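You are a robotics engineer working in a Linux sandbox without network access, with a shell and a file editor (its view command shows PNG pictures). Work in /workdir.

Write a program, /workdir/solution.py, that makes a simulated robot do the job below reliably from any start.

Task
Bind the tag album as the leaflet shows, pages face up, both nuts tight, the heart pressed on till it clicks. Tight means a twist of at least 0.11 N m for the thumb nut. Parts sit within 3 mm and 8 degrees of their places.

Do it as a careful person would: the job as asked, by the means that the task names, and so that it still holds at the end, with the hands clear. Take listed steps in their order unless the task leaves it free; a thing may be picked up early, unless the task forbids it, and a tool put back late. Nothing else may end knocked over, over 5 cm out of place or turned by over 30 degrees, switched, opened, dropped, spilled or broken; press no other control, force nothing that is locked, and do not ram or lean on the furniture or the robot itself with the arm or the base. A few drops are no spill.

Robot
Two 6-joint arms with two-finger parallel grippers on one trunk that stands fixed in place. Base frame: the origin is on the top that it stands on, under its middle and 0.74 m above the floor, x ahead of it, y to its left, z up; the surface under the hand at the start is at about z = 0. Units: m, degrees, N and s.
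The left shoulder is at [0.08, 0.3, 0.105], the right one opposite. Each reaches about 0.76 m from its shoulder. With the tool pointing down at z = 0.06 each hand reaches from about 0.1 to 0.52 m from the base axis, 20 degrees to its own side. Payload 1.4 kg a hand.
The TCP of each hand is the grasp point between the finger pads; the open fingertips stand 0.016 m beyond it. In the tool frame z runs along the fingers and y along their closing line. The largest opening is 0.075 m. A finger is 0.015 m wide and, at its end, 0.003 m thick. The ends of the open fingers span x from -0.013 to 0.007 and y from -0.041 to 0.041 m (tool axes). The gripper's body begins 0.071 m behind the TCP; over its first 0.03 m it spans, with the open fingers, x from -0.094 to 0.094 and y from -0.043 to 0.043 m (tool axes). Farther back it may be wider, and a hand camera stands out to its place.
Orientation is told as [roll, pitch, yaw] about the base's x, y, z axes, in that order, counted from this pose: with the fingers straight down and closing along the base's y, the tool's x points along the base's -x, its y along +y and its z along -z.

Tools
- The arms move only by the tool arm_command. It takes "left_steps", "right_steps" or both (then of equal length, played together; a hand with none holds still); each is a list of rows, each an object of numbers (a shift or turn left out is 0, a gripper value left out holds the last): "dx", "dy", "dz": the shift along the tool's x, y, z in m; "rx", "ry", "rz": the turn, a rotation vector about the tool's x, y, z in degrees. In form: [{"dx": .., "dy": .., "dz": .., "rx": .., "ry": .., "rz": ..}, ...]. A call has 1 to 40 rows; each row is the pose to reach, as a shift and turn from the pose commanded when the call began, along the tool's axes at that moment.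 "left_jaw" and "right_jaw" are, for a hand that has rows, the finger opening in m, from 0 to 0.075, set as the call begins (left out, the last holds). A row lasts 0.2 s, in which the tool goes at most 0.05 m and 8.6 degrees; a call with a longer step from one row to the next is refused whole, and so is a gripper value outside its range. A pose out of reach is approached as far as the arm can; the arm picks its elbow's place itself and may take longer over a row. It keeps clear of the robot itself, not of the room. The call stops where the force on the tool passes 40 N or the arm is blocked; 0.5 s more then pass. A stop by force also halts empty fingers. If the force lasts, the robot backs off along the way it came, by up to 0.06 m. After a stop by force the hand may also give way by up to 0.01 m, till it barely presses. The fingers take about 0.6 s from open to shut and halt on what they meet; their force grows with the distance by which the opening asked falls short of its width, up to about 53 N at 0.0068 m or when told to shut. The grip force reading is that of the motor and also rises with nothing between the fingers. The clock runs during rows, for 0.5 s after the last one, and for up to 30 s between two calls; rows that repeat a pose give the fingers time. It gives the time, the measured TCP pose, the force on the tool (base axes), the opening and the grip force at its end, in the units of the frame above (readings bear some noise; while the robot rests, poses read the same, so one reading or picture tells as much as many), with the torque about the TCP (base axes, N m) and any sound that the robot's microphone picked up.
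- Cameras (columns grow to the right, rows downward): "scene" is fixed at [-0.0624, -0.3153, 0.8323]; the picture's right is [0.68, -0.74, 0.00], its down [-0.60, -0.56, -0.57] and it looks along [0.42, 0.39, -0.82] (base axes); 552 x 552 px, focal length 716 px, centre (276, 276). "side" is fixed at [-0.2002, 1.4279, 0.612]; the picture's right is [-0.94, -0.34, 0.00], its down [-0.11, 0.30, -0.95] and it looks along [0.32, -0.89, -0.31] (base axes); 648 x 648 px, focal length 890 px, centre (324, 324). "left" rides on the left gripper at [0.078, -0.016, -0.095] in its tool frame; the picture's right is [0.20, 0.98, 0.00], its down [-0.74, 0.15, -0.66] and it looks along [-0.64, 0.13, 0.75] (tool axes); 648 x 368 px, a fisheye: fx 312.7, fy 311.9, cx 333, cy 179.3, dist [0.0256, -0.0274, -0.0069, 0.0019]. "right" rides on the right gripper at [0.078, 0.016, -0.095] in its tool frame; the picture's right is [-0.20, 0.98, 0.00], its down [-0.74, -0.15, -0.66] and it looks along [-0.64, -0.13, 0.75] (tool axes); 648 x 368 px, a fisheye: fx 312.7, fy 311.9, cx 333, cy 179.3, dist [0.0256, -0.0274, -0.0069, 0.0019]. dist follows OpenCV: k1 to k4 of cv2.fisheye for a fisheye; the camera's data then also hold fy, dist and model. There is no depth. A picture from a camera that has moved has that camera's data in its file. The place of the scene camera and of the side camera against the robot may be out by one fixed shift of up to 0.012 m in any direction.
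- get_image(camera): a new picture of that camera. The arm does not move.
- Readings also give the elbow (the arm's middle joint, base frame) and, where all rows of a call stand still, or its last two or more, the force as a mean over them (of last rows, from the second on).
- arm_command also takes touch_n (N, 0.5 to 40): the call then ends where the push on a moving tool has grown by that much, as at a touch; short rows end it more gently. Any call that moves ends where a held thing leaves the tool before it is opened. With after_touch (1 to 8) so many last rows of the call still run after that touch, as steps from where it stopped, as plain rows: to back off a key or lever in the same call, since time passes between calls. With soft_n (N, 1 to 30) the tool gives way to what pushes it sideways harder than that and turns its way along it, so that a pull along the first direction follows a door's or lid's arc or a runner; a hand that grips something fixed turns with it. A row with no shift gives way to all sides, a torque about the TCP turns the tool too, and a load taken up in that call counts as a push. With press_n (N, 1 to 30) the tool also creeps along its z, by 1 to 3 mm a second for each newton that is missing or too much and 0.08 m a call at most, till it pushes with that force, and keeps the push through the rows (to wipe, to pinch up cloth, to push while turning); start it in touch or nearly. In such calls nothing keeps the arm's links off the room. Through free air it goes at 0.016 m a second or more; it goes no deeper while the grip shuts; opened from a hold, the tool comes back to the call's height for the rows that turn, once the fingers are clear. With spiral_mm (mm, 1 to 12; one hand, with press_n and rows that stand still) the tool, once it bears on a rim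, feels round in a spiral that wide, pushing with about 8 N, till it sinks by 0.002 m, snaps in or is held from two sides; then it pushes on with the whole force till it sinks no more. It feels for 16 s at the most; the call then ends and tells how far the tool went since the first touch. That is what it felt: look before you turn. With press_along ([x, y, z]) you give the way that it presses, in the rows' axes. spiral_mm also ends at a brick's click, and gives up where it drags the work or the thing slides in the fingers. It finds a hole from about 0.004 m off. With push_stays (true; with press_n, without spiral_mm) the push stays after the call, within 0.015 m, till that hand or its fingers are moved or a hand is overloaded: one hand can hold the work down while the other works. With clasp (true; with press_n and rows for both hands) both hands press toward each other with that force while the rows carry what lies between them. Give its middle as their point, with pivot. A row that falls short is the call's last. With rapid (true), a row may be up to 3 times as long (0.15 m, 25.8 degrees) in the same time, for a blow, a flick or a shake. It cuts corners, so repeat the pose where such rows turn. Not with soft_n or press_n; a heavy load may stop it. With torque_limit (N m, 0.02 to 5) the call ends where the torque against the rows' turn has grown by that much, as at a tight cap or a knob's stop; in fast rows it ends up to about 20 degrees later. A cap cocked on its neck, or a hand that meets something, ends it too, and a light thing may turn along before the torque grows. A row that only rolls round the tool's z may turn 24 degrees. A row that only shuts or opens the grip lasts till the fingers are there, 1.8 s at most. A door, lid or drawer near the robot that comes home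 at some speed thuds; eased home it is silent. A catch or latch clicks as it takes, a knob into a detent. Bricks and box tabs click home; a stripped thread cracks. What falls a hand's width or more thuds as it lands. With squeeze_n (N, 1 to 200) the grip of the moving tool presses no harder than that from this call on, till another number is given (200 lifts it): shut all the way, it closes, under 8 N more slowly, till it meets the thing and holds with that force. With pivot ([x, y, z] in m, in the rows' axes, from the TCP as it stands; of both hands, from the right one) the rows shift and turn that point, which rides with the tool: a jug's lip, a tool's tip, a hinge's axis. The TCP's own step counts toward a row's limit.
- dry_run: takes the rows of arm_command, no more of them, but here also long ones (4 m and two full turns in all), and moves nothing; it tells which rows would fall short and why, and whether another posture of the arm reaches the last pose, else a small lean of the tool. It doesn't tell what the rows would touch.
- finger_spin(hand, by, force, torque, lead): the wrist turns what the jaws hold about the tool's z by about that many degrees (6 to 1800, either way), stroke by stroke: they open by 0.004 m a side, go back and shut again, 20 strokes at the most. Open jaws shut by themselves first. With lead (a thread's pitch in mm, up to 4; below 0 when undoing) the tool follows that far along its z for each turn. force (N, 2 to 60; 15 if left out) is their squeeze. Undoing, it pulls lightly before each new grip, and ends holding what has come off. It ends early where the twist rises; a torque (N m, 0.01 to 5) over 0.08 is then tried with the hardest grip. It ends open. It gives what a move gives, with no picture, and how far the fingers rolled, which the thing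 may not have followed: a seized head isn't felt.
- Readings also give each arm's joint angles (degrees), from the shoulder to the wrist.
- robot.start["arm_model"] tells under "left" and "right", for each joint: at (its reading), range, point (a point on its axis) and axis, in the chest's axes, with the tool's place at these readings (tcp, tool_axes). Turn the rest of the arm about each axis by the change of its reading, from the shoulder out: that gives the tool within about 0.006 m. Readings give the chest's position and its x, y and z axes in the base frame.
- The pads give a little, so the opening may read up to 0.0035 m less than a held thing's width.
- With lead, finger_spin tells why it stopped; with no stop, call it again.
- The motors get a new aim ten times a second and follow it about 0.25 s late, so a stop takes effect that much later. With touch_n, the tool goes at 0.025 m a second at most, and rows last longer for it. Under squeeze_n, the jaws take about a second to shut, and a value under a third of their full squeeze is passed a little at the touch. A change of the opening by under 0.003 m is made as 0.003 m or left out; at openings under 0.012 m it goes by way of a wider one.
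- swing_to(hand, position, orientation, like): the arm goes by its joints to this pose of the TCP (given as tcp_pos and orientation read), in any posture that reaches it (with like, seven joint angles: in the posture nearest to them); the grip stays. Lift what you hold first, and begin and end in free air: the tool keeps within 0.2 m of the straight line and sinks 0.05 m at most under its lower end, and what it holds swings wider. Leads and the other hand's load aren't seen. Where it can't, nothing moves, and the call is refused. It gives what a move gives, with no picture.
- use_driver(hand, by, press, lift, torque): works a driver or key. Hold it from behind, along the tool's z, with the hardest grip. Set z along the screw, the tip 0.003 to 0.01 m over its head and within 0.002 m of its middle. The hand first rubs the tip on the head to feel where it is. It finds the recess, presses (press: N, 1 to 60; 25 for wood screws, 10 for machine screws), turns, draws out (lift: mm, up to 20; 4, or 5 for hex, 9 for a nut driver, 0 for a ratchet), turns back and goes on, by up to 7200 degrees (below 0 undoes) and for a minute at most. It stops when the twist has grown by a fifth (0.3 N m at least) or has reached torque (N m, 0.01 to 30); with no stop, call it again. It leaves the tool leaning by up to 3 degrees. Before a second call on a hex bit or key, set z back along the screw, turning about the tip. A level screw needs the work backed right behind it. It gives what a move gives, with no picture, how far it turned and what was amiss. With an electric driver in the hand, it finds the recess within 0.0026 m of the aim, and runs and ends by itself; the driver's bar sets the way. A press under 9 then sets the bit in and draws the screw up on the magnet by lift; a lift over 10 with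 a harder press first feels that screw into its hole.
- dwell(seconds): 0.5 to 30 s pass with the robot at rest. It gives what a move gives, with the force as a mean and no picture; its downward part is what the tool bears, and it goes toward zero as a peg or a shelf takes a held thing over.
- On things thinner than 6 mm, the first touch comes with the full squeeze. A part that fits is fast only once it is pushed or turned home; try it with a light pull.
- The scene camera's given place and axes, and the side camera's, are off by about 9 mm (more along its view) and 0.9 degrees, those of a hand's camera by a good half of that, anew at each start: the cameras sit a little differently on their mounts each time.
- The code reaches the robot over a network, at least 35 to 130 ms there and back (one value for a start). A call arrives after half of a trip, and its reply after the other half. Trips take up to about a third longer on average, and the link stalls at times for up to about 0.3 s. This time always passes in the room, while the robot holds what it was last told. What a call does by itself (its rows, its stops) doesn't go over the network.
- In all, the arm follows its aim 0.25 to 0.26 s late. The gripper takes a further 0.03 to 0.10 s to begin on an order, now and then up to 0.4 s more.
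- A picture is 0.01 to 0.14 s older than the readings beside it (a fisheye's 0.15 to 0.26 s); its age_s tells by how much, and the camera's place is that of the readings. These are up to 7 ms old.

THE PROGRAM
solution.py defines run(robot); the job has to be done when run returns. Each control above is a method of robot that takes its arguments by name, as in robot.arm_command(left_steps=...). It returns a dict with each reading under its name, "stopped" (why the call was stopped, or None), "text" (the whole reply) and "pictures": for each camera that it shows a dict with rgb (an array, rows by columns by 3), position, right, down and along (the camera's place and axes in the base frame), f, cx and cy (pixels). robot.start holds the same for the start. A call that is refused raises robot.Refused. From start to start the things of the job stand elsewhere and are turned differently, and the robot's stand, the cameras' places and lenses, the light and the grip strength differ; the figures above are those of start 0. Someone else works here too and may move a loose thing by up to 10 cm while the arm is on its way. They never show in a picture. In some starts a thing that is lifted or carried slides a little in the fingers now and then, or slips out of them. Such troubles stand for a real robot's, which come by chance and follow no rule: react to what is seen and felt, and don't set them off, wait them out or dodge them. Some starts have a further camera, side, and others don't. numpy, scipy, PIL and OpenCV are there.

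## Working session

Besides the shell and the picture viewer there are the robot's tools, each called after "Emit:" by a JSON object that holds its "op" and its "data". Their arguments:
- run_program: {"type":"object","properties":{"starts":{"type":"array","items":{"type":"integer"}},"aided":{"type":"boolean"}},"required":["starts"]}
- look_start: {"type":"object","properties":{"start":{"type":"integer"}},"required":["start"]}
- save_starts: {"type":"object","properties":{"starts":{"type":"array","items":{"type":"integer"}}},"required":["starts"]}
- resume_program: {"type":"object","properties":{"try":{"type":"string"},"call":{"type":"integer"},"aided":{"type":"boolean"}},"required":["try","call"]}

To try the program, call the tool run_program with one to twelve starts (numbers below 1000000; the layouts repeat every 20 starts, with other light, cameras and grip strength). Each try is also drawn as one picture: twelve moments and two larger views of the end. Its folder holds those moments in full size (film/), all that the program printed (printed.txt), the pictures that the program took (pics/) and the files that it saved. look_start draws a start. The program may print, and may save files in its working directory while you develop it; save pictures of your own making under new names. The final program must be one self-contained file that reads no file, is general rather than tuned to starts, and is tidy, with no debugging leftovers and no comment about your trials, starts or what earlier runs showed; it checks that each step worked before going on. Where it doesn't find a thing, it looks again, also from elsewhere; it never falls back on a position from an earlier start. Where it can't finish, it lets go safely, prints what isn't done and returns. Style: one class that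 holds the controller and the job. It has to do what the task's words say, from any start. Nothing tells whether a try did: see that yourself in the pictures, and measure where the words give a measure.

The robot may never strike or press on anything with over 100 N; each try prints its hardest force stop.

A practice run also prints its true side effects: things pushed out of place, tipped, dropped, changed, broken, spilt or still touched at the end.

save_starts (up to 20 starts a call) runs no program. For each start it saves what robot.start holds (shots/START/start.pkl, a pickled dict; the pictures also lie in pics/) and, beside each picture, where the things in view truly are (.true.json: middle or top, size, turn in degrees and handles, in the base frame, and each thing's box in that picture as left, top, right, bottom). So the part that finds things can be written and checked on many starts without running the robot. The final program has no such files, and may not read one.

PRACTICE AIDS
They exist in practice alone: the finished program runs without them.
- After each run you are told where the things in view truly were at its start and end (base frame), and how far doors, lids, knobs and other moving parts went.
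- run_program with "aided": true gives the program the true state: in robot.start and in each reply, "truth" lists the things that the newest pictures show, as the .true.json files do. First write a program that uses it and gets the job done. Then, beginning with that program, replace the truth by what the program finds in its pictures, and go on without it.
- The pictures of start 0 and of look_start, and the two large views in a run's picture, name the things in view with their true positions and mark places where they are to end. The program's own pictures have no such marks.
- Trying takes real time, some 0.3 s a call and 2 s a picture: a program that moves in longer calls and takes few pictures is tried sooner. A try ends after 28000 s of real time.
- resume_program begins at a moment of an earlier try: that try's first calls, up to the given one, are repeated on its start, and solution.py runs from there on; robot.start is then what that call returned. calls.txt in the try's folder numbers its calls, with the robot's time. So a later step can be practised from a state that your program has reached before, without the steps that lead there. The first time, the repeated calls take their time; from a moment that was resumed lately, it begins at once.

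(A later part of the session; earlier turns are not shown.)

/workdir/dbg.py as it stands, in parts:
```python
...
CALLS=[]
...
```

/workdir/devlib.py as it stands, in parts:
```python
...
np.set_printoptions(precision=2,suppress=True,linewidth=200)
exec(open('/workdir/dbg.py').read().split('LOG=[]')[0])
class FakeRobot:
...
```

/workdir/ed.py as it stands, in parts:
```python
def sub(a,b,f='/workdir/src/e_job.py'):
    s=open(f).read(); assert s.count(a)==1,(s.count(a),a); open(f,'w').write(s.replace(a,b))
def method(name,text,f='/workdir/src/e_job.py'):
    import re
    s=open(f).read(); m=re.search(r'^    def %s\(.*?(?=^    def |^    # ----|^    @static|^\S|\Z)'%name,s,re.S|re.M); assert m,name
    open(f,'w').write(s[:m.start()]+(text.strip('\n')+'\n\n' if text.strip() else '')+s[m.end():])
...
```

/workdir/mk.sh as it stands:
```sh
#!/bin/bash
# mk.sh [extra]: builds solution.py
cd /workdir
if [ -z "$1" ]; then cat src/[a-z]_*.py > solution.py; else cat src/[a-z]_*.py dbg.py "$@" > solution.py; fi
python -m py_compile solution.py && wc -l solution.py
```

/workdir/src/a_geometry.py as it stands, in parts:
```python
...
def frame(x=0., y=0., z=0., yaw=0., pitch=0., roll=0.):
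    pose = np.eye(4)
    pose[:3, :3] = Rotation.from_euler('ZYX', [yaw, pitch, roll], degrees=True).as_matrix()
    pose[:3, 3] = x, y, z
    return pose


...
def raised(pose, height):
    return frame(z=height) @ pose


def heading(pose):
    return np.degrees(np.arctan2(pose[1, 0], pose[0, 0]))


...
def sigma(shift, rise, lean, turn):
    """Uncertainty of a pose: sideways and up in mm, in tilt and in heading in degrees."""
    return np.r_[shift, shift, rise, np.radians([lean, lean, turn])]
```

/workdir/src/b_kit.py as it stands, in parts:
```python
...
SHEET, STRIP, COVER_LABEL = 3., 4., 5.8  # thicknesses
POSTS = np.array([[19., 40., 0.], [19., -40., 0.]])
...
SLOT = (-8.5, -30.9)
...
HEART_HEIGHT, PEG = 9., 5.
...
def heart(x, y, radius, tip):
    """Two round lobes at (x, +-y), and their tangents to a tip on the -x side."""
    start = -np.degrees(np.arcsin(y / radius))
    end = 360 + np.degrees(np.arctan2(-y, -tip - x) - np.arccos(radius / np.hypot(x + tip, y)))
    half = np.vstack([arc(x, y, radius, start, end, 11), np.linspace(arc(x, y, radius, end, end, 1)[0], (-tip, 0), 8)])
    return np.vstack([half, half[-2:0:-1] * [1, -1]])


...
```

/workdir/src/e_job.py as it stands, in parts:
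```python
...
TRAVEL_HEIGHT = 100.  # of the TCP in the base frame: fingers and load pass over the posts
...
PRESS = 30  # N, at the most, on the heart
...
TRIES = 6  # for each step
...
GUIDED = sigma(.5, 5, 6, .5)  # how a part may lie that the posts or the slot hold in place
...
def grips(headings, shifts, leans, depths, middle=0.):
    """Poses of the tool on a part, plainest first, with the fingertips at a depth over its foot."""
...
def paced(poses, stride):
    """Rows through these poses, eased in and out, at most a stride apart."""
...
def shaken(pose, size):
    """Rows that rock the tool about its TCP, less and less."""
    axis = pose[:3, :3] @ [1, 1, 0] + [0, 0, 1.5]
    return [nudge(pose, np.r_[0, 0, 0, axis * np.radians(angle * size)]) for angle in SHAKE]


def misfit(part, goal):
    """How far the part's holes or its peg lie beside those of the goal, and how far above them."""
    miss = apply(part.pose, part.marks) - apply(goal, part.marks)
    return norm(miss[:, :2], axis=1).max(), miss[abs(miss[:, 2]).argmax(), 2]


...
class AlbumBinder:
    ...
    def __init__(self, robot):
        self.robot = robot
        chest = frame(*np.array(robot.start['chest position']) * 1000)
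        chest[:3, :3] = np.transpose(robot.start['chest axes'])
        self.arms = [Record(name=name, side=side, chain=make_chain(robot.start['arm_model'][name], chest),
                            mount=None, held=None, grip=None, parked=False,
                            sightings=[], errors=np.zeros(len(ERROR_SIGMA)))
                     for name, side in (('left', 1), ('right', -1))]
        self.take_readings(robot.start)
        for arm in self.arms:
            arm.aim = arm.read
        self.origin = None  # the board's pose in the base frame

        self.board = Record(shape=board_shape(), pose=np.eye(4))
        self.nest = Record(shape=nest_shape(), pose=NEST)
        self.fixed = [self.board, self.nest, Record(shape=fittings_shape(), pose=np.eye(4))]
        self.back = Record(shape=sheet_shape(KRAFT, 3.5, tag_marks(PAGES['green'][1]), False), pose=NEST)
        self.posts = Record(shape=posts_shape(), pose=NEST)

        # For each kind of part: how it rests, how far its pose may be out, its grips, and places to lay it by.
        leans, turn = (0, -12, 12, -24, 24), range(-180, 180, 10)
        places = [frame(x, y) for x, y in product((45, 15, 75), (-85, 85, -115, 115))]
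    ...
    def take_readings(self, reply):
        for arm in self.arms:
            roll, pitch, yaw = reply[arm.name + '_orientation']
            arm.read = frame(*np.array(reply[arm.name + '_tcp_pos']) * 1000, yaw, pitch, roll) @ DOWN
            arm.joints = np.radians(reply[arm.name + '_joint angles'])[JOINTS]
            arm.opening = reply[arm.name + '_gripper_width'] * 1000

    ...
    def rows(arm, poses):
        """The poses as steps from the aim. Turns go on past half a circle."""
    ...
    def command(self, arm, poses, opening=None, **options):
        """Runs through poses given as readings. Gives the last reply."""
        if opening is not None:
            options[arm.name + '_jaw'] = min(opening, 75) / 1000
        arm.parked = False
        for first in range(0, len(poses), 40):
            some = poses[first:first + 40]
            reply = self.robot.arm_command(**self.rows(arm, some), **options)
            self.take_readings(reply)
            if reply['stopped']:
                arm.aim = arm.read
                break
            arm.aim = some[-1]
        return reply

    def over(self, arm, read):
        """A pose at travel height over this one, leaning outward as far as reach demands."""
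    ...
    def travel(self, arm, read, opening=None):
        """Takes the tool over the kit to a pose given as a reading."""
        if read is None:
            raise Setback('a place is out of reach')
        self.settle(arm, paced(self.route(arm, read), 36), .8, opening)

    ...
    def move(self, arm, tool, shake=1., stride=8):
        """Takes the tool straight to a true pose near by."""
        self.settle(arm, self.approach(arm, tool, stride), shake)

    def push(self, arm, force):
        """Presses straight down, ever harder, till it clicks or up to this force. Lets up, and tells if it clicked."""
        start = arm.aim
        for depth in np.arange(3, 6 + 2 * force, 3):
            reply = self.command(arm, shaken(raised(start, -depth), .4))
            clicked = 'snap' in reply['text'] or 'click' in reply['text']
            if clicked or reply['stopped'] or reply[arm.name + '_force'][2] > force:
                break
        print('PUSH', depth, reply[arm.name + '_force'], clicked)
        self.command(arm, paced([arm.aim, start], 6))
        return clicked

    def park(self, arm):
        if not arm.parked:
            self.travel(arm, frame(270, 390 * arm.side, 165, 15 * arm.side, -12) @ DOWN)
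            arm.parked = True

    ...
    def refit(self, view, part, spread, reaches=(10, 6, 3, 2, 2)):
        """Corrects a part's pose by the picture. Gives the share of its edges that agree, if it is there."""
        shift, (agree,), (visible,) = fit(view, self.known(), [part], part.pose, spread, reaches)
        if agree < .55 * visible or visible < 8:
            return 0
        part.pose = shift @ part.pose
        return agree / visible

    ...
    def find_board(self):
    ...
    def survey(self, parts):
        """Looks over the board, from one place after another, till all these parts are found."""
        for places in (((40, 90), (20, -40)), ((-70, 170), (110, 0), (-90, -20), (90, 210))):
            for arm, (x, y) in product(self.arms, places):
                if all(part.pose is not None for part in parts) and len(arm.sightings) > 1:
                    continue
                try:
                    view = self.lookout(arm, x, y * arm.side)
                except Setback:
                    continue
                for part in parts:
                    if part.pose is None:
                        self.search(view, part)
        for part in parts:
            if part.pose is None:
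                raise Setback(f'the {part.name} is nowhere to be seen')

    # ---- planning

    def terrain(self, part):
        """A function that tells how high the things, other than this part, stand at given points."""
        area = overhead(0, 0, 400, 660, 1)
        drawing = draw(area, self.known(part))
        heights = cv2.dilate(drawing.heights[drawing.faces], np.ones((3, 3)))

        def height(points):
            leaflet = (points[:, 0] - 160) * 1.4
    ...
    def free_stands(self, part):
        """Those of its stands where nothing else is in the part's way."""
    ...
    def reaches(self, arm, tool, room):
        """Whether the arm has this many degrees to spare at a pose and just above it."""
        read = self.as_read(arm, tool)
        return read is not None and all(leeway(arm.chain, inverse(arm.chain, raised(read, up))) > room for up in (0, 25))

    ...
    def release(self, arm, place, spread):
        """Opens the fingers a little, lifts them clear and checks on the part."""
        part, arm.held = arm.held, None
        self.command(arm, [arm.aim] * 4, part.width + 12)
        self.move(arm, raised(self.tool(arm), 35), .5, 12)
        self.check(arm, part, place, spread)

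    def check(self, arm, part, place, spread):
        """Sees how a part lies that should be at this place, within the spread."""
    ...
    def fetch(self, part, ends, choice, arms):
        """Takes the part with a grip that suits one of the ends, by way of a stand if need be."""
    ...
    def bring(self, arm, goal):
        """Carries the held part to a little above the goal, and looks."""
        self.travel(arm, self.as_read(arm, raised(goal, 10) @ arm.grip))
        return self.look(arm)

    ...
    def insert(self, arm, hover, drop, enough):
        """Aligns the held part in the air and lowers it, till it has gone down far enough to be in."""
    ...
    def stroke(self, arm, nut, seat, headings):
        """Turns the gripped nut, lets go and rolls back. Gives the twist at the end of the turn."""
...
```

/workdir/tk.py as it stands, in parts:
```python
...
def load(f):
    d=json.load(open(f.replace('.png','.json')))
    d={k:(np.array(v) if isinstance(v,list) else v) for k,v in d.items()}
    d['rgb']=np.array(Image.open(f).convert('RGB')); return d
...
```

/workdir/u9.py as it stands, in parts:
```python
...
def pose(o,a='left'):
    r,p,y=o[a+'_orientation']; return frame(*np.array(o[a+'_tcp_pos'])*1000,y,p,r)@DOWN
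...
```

```bash
cd /workdir; sed -n 418,720p src/e_job.py; cat dbg.py rs.py ed.py ex2.py ex8.py ex9.py
```

```text
    def keeps_clear(self, arm, tool, opening):
        """Whether the way to a pose, and a little around it, keeps the robot clear of itself."""
        self.clear_for(arm)
        read, margin = self.as_read(arm, tool), 6 + max(0, opening - arm.opening) / 2
        try:
            poses = self.route(arm, read)[1:]
        except Setback:
            return False
        around = [frame(-6) @ read, read @ frame(y=margin), read @ frame(y=-margin)]
        poses += around + [raised(pose, 30) for pose in around]
        return 'every row is in reach' in self.robot.dry_run(**self.rows(arm, poses))['text']

    def sweep(self, arm, seat):
        """The longest run of headings, clockwise, through which the arm can roll the tool over a nut's seat."""
        def tool(yaw):
            return seat @ frame(z=24, yaw=yaw) @ DOWN

        outward = apply(self.origin, seat[:3, 3]) - arm.chain.points[0]
        middle = np.degrees(np.arctan2(outward[1], outward[0])) - heading(self.origin)
        runs = groupby(middle - 7.5 * np.arange(-15, 16), lambda yaw: self.reaches(arm, tool(yaw), 2))
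        run = max((list(yaws) for reached, yaws in runs if reached), key=len, default=[])
        while run and not all(self.keeps_clear(arm, tool(yaw), 36) for yaw in (run[0], run[len(run) // 2], run[-1])):
            run = run[2:-2]
        return np.array(run)

    def way(self, part, start, ends, choice, opening, arms):
        """An arm, a grip and one of the ends with which the part can be carried from the start."""
        height, hand, tried = self.terrain(part), hand_points(opening), set()
        for room, (number, grip) in product((12, 4), enumerate(choice)):
            points = apply(start @ grip, hand)
            if (points[:, 2] - height(points)).min() < .3:
                continue
            for arm in arms:
                if (arm.name, number) in tried or not self.reaches(arm, start @ grip, room):
                    continue
                end = next((end for end in ends if self.reaches(arm, end @ grip, room)), None)
                if end is not None:
                    if all(self.keeps_clear(arm, place @ grip, opening) for place in (start, end)):
                        return arm, grip, end
                    tried.add((arm.name, number))
        return None

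    # ---- handling

    def take(self, arm, part, grip):
        """Looks at the part once more, grips it and lifts it."""
        self.travel(arm, self.as_read(arm, raised(part.pose @ grip, 25)), part.width + OPEN_BY)
        for _ in range(5):
            if not self.see(self.look(arm), part):
                part.pose = None
                raise Setback(f'the {part.name} is no longer where it was')
            miss = untwist(inv(self.tool(arm)) @ part.pose @ grip)
            if norm(miss[:2]) < 1.2 and abs(miss[2]) < .7:
                break
            self.move(arm, part.pose @ grip, .8)
        self.command(arm, [arm.aim] * 6, 0, squeeze_n=SQUEEZE)
        tool = self.tool(arm)
        middle = apply(inv(tool) @ part.pose, apply(grip, [0, 0, TIP - 3]))
        arm.held, arm.grip = part, inv(part.pose) @ tool @ frame(y=middle[1])  # the fingers have centred it
        self.move(arm, raised(self.tool(arm), 22))
        self.look(arm)

    def release(self, arm, place, spread):
        """Opens the fingers a little, lifts them clear and checks on the part."""
        part, arm.held = arm.held, None
        self.command(arm, [arm.aim] * 4, part.width + 12)
        self.move(arm, raised(self.tool(arm), 35), .5, 12)
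        self.check(arm, part, place, spread)

    def check(self, arm, part, place, spread):
        """Sees how a part lies that should be at this place, within the spread."""
        part.pose = place
        view = self.look(arm, part)
        if not (self.refit(view, part, spread, (6, 4, 3, 2, 2)) > .7 or self.refit(view, part, spread, FAR)
                or self.follow(view, part)):
            part.pose = None
            raise Setback(f'the {part.name} is not where it was put')

    def lay_by(self, arm, stand):
        """Puts the held part down on a stand."""
        lowest = apply(stand @ arm.grip, hand_points(arm.held.width + 12))[:, 2].min()
        down = raised(stand @ arm.grip, max(.5, 1 - lowest))
        self.travel(arm, self.as_read(arm, raised(down, 15)))
        self.command(arm, self.approach(arm, down, 4) + [self.as_read(arm, down)] * 2, touch_n=6)
        self.release(arm, stand, arm.held.spread)

    def fetch(self, part, ends, choice, arms):
        """Takes the part with a grip that suits one of the ends, by way of a stand if need be."""
        opening = part.width + OPEN_BY
        way = self.way(part, part.pose, ends, choice, opening, arms)
        if way is None:
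            for stand in self.free_stands(part):
                detour = (self.way(part, stand, ends, choice, opening, arms)
                          and self.way(part, part.pose, [stand], part.grips, opening, self.arms))
                if detour:
                    self.take(detour[0], part, detour[1])
                    self.lay_by(detour[0], stand)
                    way = self.way(part, part.pose, ends, choice, opening, arms)
                    break
        if way is None:
            raise Setback(f'the {part.name} is out of reach')
        arm, grip, goal = way
        self.take(arm, part, grip)
        return arm, goal

    def bring(self, arm, goal):
        """Carries the held part to a little above the goal, and looks."""
        self.travel(arm, self.as_read(arm, raised(goal, 10) @ arm.grip))
        return self.look(arm)

    def align(self, arm, goal, within=.6):
        """Brings the held part to the goal, in free air."""
        for attempt in range(8):
            self.move(arm, goal @ arm.grip)
            self.look(arm)
            beside, above = misfit(arm.held, goal)
            if beside < within + .06 * attempt and abs(above) < 1.3:
                return
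        raise Setback(f'the {arm.held.name} does not come to rest over its place')

    def insert(self, arm, hover, drop, enough):
        """Aligns the held part in the air and lowers it, till it has gone down far enough to be in."""
        for _ in range(4):
            self.align(arm, hover)
            self.move(arm, raised(hover, -drop) @ arm.grip, .6, 2)
            self.look(arm)
            if misfit(arm.held, hover)[1] < -enough:
                return
            self.move(arm, raised(self.tool(arm), 10), .5)
        raise Setback(f'the {arm.held.name} does not go into its place')

    def lower(self, arm, goal, floor):
        """Slides the held part down the posts, till it lies or the fingertips near the floor."""
        part = arm.held
        for _ in range(5):
            tips = apply(goal @ arm.grip, hand_points(part.width))[:, 2].min()
            low = raised(goal, max(0, floor + .8 - tips))
            self.move(arm, low @ arm.grip, .6, 4)
            self.look(arm)
            above = misfit(part, low)[1]
            if above < 2:
                return
            self.move(arm, raised(low, min(above + 2, POST_TOP - 4 - low[2, 3])) @ arm.grip, .6)
            self.look(arm)
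        raise Setback(f'the {part.name} catches on the posts')

    def press(self, part, goal, place, force):
        """Presses with the shut fingers on a place of a part that is almost home. Tells if it clicked."""
        touches = grips((0, 45, -45, 90, -90), [place[1]], (0, -12, -24), [place[2]], place[0])
        way = self.way(part, goal, [goal], touches, 0, self.arms)
        if way is None:
            raise Setback(f'the {part.name} is out of reach')
        arm, touch, _ = way
        over = raised(goal @ touch, max(0, misfit(part, goal)[1]) + 2)
        self.travel(arm, self.as_read(arm, raised(over, 15)), 0)
        self.look(arm, part)
        self.move(arm, over)
        clicked = self.push(arm, force)
        self.move(arm, raised(goal @ touch, 38), .5)
        self.command(arm, [arm.aim] * 3, 45)
        self.check(arm, part, goal, GUIDED)
        return clicked

    def roll(self, arm, seat, headings, heights):
        """Rows that roll the tool over a nut's seat, each ahead by what the joints' friction holds back."""
        reads = [self.as_read(arm, seat @ frame(z=z, yaw=yaw) @ DOWN) for yaw, z in zip(headings, heights)]
        joints = np.array([inverse(arm.chain, read) for read in reads])
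        ahead = JOINT_LAG * np.tanh(np.gradient(np.degrees(joints), axis=0) / .15)
        return [nudge(read, forward(arm.chain, at)[1] @ step) for read, at, step in zip(reads, joints, ahead)]

    def straddle(self, arm, nut, seat, yaw):
        """Brings the open fingers round a nut on its post, with their tips above the cover's label."""
        for attempt in range(6):
            view, before = self.look(arm, nut), nut.pose
            nut.pose = seat @ frame(z=(inv(seat) @ before)[2, 3])
            if not self.refit(view, nut, THREADED, (8, 5, 3, 2, 2)):
                nut.pose = None
                raise Setback('the thumb nut has come off its post')
            tool = seat @ frame(z=TIP + max(nut.pose[2, 3] - seat[2, 3] + 4, COVER_LABEL + 1.8), yaw=yaw) @ DOWN
            miss = gap(self.tool(arm), tool)
            if norm(miss[:2]) < 1.3 + .1 * attempt and abs(miss[2]) < 1.1 + .1 * attempt:
                return
            self.move(arm, tool, .8)
        raise Setback('the fingers do not come to rest round the thumb nut')

    def stroke(self, arm, nut, seat, headings):
        """Turns the gripped nut, lets go and rolls back. Gives the twist at the end of the turn."""
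        height = self.tool(arm)[2, 3] - seat[2, 3]
        reply = self.command(arm, self.roll(arm, seat, headings, height - np.linspace(.3, 1, len(headings))))
        print('STROKE', reply['stopped'], reply[arm.name + '_wrist_torque'], arm.opening, nut.pose[:3, 3], self.tool(arm)[:3, 3], heading(self.tool(arm) @ DOWN))
        arm.held = None
        self.command(arm, [arm.aim] * 3, nut.width + 14)
        if reply['stopped']:
            raise Setback(f"the {arm.name} arm was stopped: {reply['stopped']}")
        hop = 3 * np.sin(np.linspace(.1, np.pi, len(headings))) ** .3
        self.settle(arm, self.roll(arm, seat, headings[::-1], height + hop), .8)
        return reply[arm.name + '_wrist_torque'][2]

    # ---- the steps

    def stack(self, part, level):
        """Puts a strip or a sheet on the posts, with its foot at this height."""
        is_strip = part.width < 20
        places = [frame(POSTS[0, 0], 0, level, yaw) for yaw in (0, 180)] if is_strip else [frame(z=level)]
        ends = [self.posts.pose @ place for place in places]
        goal = min(ends, key=lambda end: misfit(part, end)[0])
        if misfit(part, goal)[0] > 3 or part.pose[2, 3] > POST_TOP - 1:
            arm, goal = self.fetch(part, ends, part.grips, self.arms)
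            hover = raised(goal, POST_TOP + 2.5 - level)
            self.bring(arm, hover)
            self.insert(arm, hover, 8, 5)
            self.lower(arm, goal, level + 3.5 if is_strip else level - STRIP)
            self.release(arm, goal, GUIDED)
        if misfit(part, goal)[1] > 2:
            self.press(part, goal, (part.marks[0, 0], 0, part.shape[0].high), 6)
        beside, above = misfit(part, goal)
        if beside > 2.5 or abs(above) > 2:
            raise Setback(f'the {part.name} does not lie flat on the stack')
        part.pose = frame(*part.pose[:2, 3], level, heading(part.pose)) if not is_strip else goal

    def fasten(self, nut, post):
        """Sets a nut on a post and screws it down till it is tight."""
        seat = frame(*apply(self.posts.pose, post)[:2], STACK_TOP)
        sweeps = {arm.name: self.sweep(arm, seat) for arm in self.arms}
        arms = sorted(self.arms, key=lambda arm: -len(sweeps[arm.name]))
        arms = [arm for arm in arms if len(sweeps[arm.name]) > max(6, .6 * len(sweeps[arms[0].name]))]
        if not arms:
            raise Setback('the post is out of reach')
        if misfit(nut, seat)[0] < 3:
            arm, headings = arms[0], sweeps[arms[0].name]
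            self.clear_for(arm)
            self.travel(arm, self.as_read(arm, nut.pose @ frame(z=45, yaw=headings[0]) @ DOWN), nut.width + 14)
        else:
            arm, _ = self.fetch(nut, [seat @ frame(yaw=yaw) for yaw in (0, 90, -90, 180)], nut.grips[:12], arms)
            headings = sweeps[arm.name]
            arm.grip = frame(yaw=headings[0] - heading(arm.grip @ DOWN)) @ arm.grip  # the nut is round
            hover = raised(seat, POST_TOP + 4.5 - STACK_TOP)
            self.bring(arm, hover)
            self.align(arm, hover, .5)
            self.move(arm, raised(hover, -8.5) @ arm.grip, .5, 2)
            self.look(arm)
            self.stroke(arm, nut, seat, headings)
        twists, squeeze = [.08] * 3, 40
        for _ in range(450 // len(headings)):
            self.straddle(arm, nut, seat, headings[0])
            height = misfit(nut, seat)[1]
            if height < 2 and min(twists[-2:]) - np.median(twists[:-2]) >= TIGHT:
                self.move(arm, raised(self.tool(arm), 35), .5, 12)
                return
            squeeze += 5 * (height < 1)
            self.command(arm, [arm.aim] * 6, 0, squeeze_n=squeeze if height < 3.5 else SQUEEZE)
            twists.append(self.stroke(arm, nut, seat, headings))
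        raise Setback('the thumb nut does not come tight')

    def pin(self, heart):
        """Sets the heart's peg into the cover's slot and presses it on."""
        slot = frame(*SLOT, SHEET + COVER_LABEL)
        goal, clicked = self.cover.pose @ slot, False
        if misfit(heart, goal)[0] > 3 or misfit(heart, goal)[1] > PEG - 1.5:
            arm, _ = self.fetch(heart, [goal], heart.grips[:10], self.arms)
            self.refit(self.bring(arm, raised(goal, PEG + 6)), self.cover, sigma(1, .3, .3, 1), (4, 3, 2))
            goal = self.cover.pose @ slot
            self.insert(arm, raised(goal, PEG + 3), 8, 4.6)
            self.command(arm, [arm.aim] * 3, 0, squeeze_n=55)
            clicked = self.push(arm, PRESS)
            self.release(arm, goal, GUIDED)
        if not clicked:
            clicked = self.press(heart, goal, (0, 0, HEART_HEIGHT), PRESS)
        beside, above = misfit(heart, goal)
        print('END', beside, above, clicked)
        if beside > 2.5 or above > (2 if clicked else .5):
            raise Setback('the heart is not home in its slot')

    def recover(self):
        """Frees the hands after a setback."""
        for arm in self.arms:
            part = arm.held
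            if part and arm.opening > part.width - 6:
                stands = [stand for stand in self.free_stands(part) if self.reaches(arm, stand @ arm.grip, 3)]
                self.lay_by(arm, stands[0])
            elif part:
                arm.held = part.pose = None

    def persist(self, step, part, *details):
        """Tries a step till it has worked."""
        for attempt in range(TRIES):
            try:
                self.recover()
                if part.pose is None:
                    self.survey([part])
                return step(part, *details)
            except Setback as setback:
                print(f'Setback: {setback}.')
        raise Setback(f'the {part.name} could not be put in its place')

# ======== development only
import pickle as _pk, time as _tm, traceback as _tb
np.set_printoptions(precision=2,suppress=True,linewidth=200)
def overlay(rgb,view,things,s=2):
    im=cv2.resize(rgb,None,fx=s,fy=s,interpolation=cv2.INTER_CUBIC)
    d=draw(view,things,things); P=d.edges[:,:3]; seen=inv(view.pose); px=project(view,apply(seen,P)); n,l=normals(view,apply(seen,P),d.edges[:,3:6]@seen[:3,:3].T)
    a,b=pick(d.faces,px-1.6*n,1),pick(d.faces,px+1.6*n,1); ok=((a==d.edges[:,6])!=(b==d.edges[:,6]))&(a!=1)&(b!=1)
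    for u,v in (px[ok]+.5)*s-.5: cv2.circle(im,(int(u*16),int(v*16)),12,(0,255,0),-1,cv2.LINE_AA,4)
    return im
LOG=[]
CALLS=[]
class Spy:
    def __init__(s,r): s.r=r; s.start=r.start; s.Refused=r.Refused; s.n=0; s.pic=None; s.truth=None; s.k=-1; s.t=0
    def __getattr__(s,k):
        f=getattr(s.r,k)
        def g(**kw):
            s.n+=1; o=f(**kw); s.t=o.get('t',s.t); s.last=o; CALLS.append((s.n,k,kw,{a:b for a,b in o.items() if a not in('pictures',)}))
            if k=='get_image': s.k+=1; s.truth=o.get('truth'); s.pic=list(o['pictures'].values())[0]
            elif k!='dry_run' and (o.get('stopped') or k!='arm_command' or 'sound' in o['text'].lower() or 'heard' in o['text'].lower()):
                print('   [%d %s]'%(s.n,k),o.get('stopped'),'|',' / '.join(l for l in o['text'].split('\n') if not l.startswith(('left_','right_','chest','t:')))[:400])
            return o
        return g
class Dev(AlbumBinder):
    def look(self,arm,unsure=None):
        pred=self.tool(arm); ok=False
        try:
            v=super().look(arm,unsure); ok=True; return v
        finally:
            now=self.tool(arm); e=gap(pred,now)
            LOG.append(dict(n=self.robot.n,k=self.robot.k,arm=arm.name,ok=ok,tool=now,pred=pred,mount=arm.mount,read=arm.read,joints=arm.joints,opening=arm.opening,origin=self.origin,
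                poses=[t.pose for t in self.things],held=None if not arm.held else [t is arm.held for t in self.things].index(True),grip=arm.grip))
            if VERBOSE: print('  look',self.robot.n,arm.name,ok,'tcp',now[:3,3],'err',e[:3],np.degrees(e[3:]))
    def refit(self,view,part,spread,reaches=(10,6,3,2,2)):
        shift,(agree,),(visible,)=fit(view,self.known(),[part],part.pose,spread,reaches); share=agree/max(visible,1e-9); before=part.pose
        r=super().refit(view,part,spread,reaches)
        if VERBOSE and (r or len(reaches)!=5): print('    refit %s share %.2f vis %.0f'%(getattr(part,'name','posts'),share,visible),(shift@before)[:3,3],Rotation.from_matrix((shift@before)[:3,:3]).as_euler('ZYX',degrees=True),self.versus(part) if r else '')
        if LOG and LOG[-1]['k']==self.robot.k: LOG[-1]['poses']=[t.pose for t in self.things]
        return r
    def take(self,arm,part,grip):
        print('TAKE',self.robot.n,part.name,arm.name,'grip',grip[:3,3],Rotation.from_matrix((grip@DOWN)[:3,:3]).as_euler('ZYX',degrees=True))
        super().take(arm,part,grip); print('  held: opening %.1f grip'%arm.opening,arm.grip[:3,3],Rotation.from_matrix((arm.grip@DOWN)[:3,:3]).as_euler('ZYX',degrees=True))
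    def versus(self,part):
        T=self.robot.truth
        if not T or not hasattr(part,'name'): return ''
        B=[t for t in self.robot.start['truth'] if 'board' in t['name']]
        if not B: return ''
        mid={'spine strip':2,'front cover':4.5,'thumb nut':6,'heart':2}.get(part.name,3.25)
        c=apply(part.pose,[0,0,mid])+np.r_[np.array(B[0]['centre'][:2])*1000,11]
        d=min((c-np.array(t['centre'])*1000 for t in T),key=norm)
        return 'vs %s'%d if norm(d)<8 else ''
VERBOSE=True
def run(robot):
    b=Dev(Spy(robot))
    try: main(b)
    except Exception: print(_tb.format_exc())
    finally: _pk.dump(LOG,open('log.pkl','wb')); _pk.dump(CALLS,open('calls.pkl','wb')); _pk.dump({k:v for k,v in b.__dict__.items() if k!='robot'},open('state.pkl','wb')); print('cpu',_tm.process_time(),'t',b.robot.t)
def restore(b):
    S=_pk.loads(STATE)
    b.origin=S['origin']
    for t,u in zip(b.things,S['things']): t.pose=u.pose
    for a,u in zip(b.arms,S['arms']): a.mount,a.sightings,a.errors=u.mount,u.sightings,u.errors
def tr(b,name='nut'):
    T=b.robot.truth or []
    return [(t['name'][:9],t['centre'],t['yaw'],t['tilt']) for t in T if name in t['name'] and t['centre'][2]>.025]
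def sub(a,b,f='/workdir/src/e_job.py'):
    s=open(f).read(); assert s.count(a)==1,(s.count(a),a); open(f,'w').write(s.replace(a,b))
def method(name,text,f='/workdir/src/e_job.py'):
    import re
    s=open(f).read(); m=re.search(r'^    def %s\(.*?(?=^    def |^    # ----|^    @static|^\S|\Z)'%name,s,re.S|re.M); assert m,name
    open(f,'w').write(s[:m.start()]+(text.strip('\n')+'\n\n' if text.strip() else '')+s[m.end():])
def func(name,text,f):
    import re
    s=open(f).read(); m=re.search(r'^def %s\(.*?(?=^def |^# ---|^class |^[A-Z_]+ = |\Z)'%name,s,re.S|re.M); assert m,name
    open(f,'w').write(s[:m.start()]+(text.strip('\n')+'\n\n\n' if text.strip() else '')+s[m.end():])
def main(b):
    b.find_board(); b.survey([*b.nuts,b.heart])
    for k in range(4):
        b.persist(b.stack,b.strips[k],3+7*k); b.persist(b.stack,b.sheets[k],7+7*k)
    for a in b.arms: b.park(a)
VERBOSE=False
def main(b):
    global VERBOSE
    restore(b)
    for nut,post in zip(sorted(b.nuts,key=lambda n:-n.pose[1,3]),POSTS):
        b.persist(b.fasten,nut,post); print('END',nut.pose[:3,3],tr(b),b.robot.t,b.robot.n)
    VERBOSE=True
    b.pin(b.heart)
def main(b):
    restore(b)
    b.heart.pose=frame(45.3,-1,0,130.7)@HEART_REST
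    b.pin(b.heart)
```

View /workdir/start0/pics/000_scene.png

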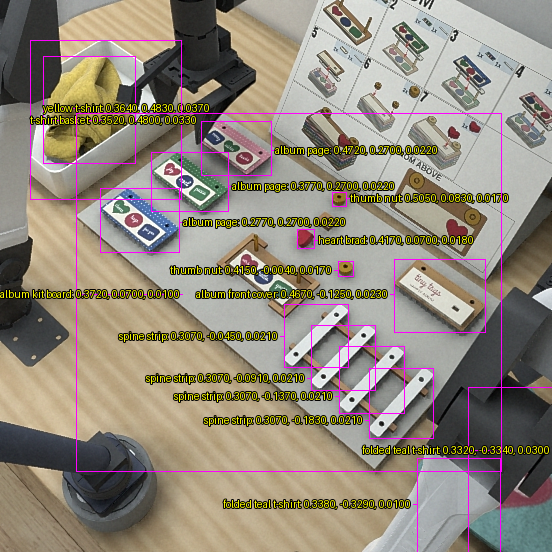

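```bash
cd /workdir; ls runs | tail -8; python - <<'E'
import pickle,glob
for r in ['030_start0','026_start0','014_start0']:
    C=pickle.load(open(f'runs/{r}/calls.pkl','rb'))
    for n,k,kw,o in C:
        if 'heard' in o['text']:
            print(r,n,k,{a:b for a,b in o.items() if a not in('text','truth') and not a.startswith(('left','right','chest'))}, [l for l in o['text'].split('\n') if 'heard' in l])
print(C[-1][3]['text'])
E
nproc
```

```text
023_start0
024_start0
025_start0
026_start0
027_start0
028_start0
029_start0
030_start0
030_start0 54 arm_command {'stopped': None, 't': 1538.2, 'heard': 'snap'} ['heard: snap']
t: 673.9
left_tcp_pos: [0.2701, 0.3904, 0.1635]
left_orientation: [-0.1, -11.9, 15.0]
left_force: [-0.3, 0.0, -0.1]
left_mean force: [0.38, -0.01, 0.09]
left_wrist_torque: [0.01, 0.02, 0.01]
left_gripper_width: 0.0675
left_grasp_force: 0.0
left_joint angles: [-23.1, -10.1, 0.0, 104.1, 74.2, 88.2, -7.9]
left_elbow: [0.0359, 0.29, 0.365]
right_tcp_pos: [0.2697, -0.39, 0.1647]
right_orientation: [0.1, -12.1, -15.1]
right_force: [0.1, 0.0, -0.4]
right_mean force: [-0.6, -0.03, -0.5]
right_wrist_torque: [0.0, -0.01, 0.01]
right_gripper_width: 0.0675
right_grasp_force: 0.2
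right_joint angles: [-23.0, -10.4, 0.0, 104.0, 74.4, 88.2, -7.7]
right_elbow: [0.0349, -0.289, 0.365]
right joints allow a turn about the tool's z of: [130.0, -120.0]
chest position: [0.0, -0.0001, 0.1051]
chest axes: [[1.0, 0.0, 0.0], [0.0, 1.0, 0.0], [0.0, 0.0, 1.0]]
2
```

```bash
cd /workdir; cp -r src src_v2; cat > /tmp/e1.py <<'E'
from ed import *
sub("""                            mount=None, held=None, grip=None, parked=False,
""","""                            mount=None, held=None, grip=None, source=None, engaged=None, parked=False,
""")
sub("""        self.origin = None  # the board's pose in the base frame
""","""        self.origin = None  # the board's pose in the base frame
        self.clicked = False
""")
sub("""            reply = self.robot.arm_command(**self.rows(arm, some), **options)
            self.take_readings(reply)
""","""            reply = self.robot.arm_command(**self.rows(arm, some), **options)
            self.take_readings(reply)
            self.clicked |= any(sound in (reply.get('heard') or '') for sound in ('snap', 'click'))
""")
method('push','''
    def push(self, arm, force):
        """Presses straight down, ever harder, till it clicks or up to this force, and lets up."""
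        start = arm.aim
        for depth in np.arange(3, 6 + 2 * force, 3):
            reply = self.command(arm, shaken(raised(start, -depth), .4))
            if self.clicked or reply['stopped'] or reply[arm.name + '_force'][2] > force:
                break
        self.command(arm, paced([arm.aim, start], 6))
''')
sub("""        arm.held, arm.grip = part, inv(part.pose) @ tool @ frame(y=middle[1])  # the fingers have centred it
""","""        arm.held, arm.source, arm.engaged = part, part.pose, None
        arm.grip = inv(part.pose) @ tool @ frame(y=middle[1])  # the fingers have centred it
""")
sub('''almost home. Tells if it clicked."""''','''almost home."""''')
sub("""        clicked = self.push(arm, force)
""","""        self.push(arm, force)
""")
sub("""        self.check(arm, part, goal, GUIDED)
        return clicked
""","""        self.check(arm, part, goal, GUIDED)
""")
import re
s=open('src/e_job.py').read(); s=re.sub(r"        print\('STROKE'.*\n","",s); open('src/e_job.py','w').write(s)
sub("""            self.insert(arm, hover, 8, 5)
""","""            self.insert(arm, hover, 8, 5)
            arm.engaged = goal
""")
sub("""            self.move(arm, raised(hover, -8.5) @ arm.grip, .5, 2)
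""","""            arm.engaged = raised(hover, -6)
            self.move(arm, raised(hover, -8.5) @ arm.grip, .5, 2)
""")
method('pin','''
    def pin(self, heart):
        """Sets the heart's peg into the cover's slot and presses it on."""
        slot = frame(*SLOT, SHEET + COVER_LABEL)
        goal = self.cover.pose @ slot
        if misfit(heart, goal)[0] > 3 or misfit(heart, goal)[1] > PEG - 1.5:
            arm, _ = self.fetch(heart, [goal], heart.grips[:10], self.arms)
            self.refit(self.bring(arm, raised(goal, PEG + 6)), self.cover, sigma(1, .3, .3, 1), (4, 3, 2))
            goal, self.clicked = self.cover.pose @ slot, False
            self.insert(arm, raised(goal, PEG + 3), 8, 4.6)
            arm.engaged = goal
            self.command(arm, [arm.aim] * 3, 0, squeeze_n=55)
            self.push(arm, PRESS)
            self.release(arm, goal, GUIDED)
        if not self.clicked:
            self.press(heart, goal, (0, 0, HEART_HEIGHT), PRESS)
        beside, above = misfit(heart, goal)
        if not self.clicked or beside > 2.5 or above > 2.5:
            raise Setback('the heart has not clicked home')
''')
method('recover','''
    def recover(self):
        """Frees the hands and lifts them. A part that is on its posts or in its slot is let go there."""
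        for arm in self.arms:
            part = arm.held
            if part and arm.opening < part.width - 6:
                arm.held = part.pose = None
            elif part and arm.engaged is not None:
                self.release(arm, arm.engaged, GUIDED)
            elif part:
                stands = [s for s in self.free_stands(part) if self.reaches(arm, s @ arm.grip, 3)]
                self.lay_by(arm, (stands + [arm.source])[0])
            if arm.read[2, 3] < TRAVEL_HEIGHT - 30:
                self.travel(arm, self.over(arm, arm.aim))
''')
method('persist','''
    def persist(self, step, part, *details):
        """Tries a step till it has worked."""
        for attempt in range(TRIES):
            try:
                if attempt:
                    self.recover()
                self.survey([part])
                if part.pose is None:
                    raise Setback(f'the {part.name} is nowhere to be seen')
                return step(part, *details)
            except (Setback, self.robot.Refused) as setback:
                print(f'Setback: {setback}.')
        raise Setback(f'the {part.name} could not be put in its place')

    def withdraw(self):
        """Lets go of whatever is held and takes both hands aside."""
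        for _ in range(TRIES):
            try:
                self.recover()
                for arm in self.arms:
                    self.park(arm)
                return
            except (Setback, self.robot.Refused) as setback:
                print(f'Setback: {setback}.')

    def run(self):
        steps = []
        for number, (strip, sheet) in enumerate(zip(self.strips, self.sheets)):
            level = SHEET + number * (STRIP + SHEET)
            steps += [(self.stack, strip, level), (self.stack, sheet, level + STRIP)]
        steps += [(self.fasten, nut, post) for nut, post in zip(self.nuts, POSTS)] + [(self.pin, self.heart)]
        try:
            self.find_board()
            self.survey([*self.nuts, self.heart])
            while steps:
                self.persist(*steps[0])
                del steps[0]
        except (Setback, self.robot.Refused) as setback:
            print(f'Stopping: {setback}.')
        self.withdraw()
        print('Not in place: ' + ', '.join(step[1].name for step in steps) + '.' if steps else 'The album is bound.')
''')
sub("""        for part in parts:
            if part.pose is None:
                raise Setback(f'the {part.name} is nowhere to be seen')

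    # ---- planning""","""
    # ---- planning""")
E
python /tmp/e1.py
cat > ex10.py <<'E'
VERBOSE=False
def main(b):
    b.run()
E
python - <<'E'
s=open('/workdir/dbg.py').read()
s=s.replace("    def versus(self,part):","""    def stroke(self,arm,nut,seat,headings):
        z=nut.pose[2,3]; r=super().stroke(arm,nut,seat,headings); print('  stroke',self.robot.n,arm.name,len(headings),'z %.1f twist %.2f'%(z,r)); return r
    def press(self,part,*a):
        print('PRESS',self.robot.n,part.name,misfit(part,a[0])); super().press(part,*a); print('  after',misfit(part,a[0]))
    def lay_by(self,arm,stand):
        print('LAYBY',self.robot.n,arm.held.name,stand[:3,3],heading(stand)); super().lay_by(arm,stand)
    def persist(self,step,part,*d):
        print('== %s call %d t %.0f'%(part.name,self.robot.n,self.robot.t)); super().persist(step,part,*d)
    def search(self,view,part):
        r=super().search(view,part); print('  search',self.robot.n,part.name,(part.pose[:3,3],round(heading(part.pose))) if r else None); return r
    def versus(self,part):""")
s=s.replace("class Dev(AlbumBinder):","""_Setback=Setback
class Setback(_Setback):
    def __init__(s,m): super().__init__(m+' [%d]'%len(CALLS))
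class Dev(AlbumBinder):""")
open('/workdir/dbg.py','w').write(s)
E
./mk.sh ex10.py; tail -30 src/e_job.py | head -5
```

```text
1425 solution.py
        raise Setback(f'the {part.name} could not be put in its place')

    def withdraw(self):
        """Lets go of whatever is held and takes both hands aside."""
        for _ in range(TRIES):
```

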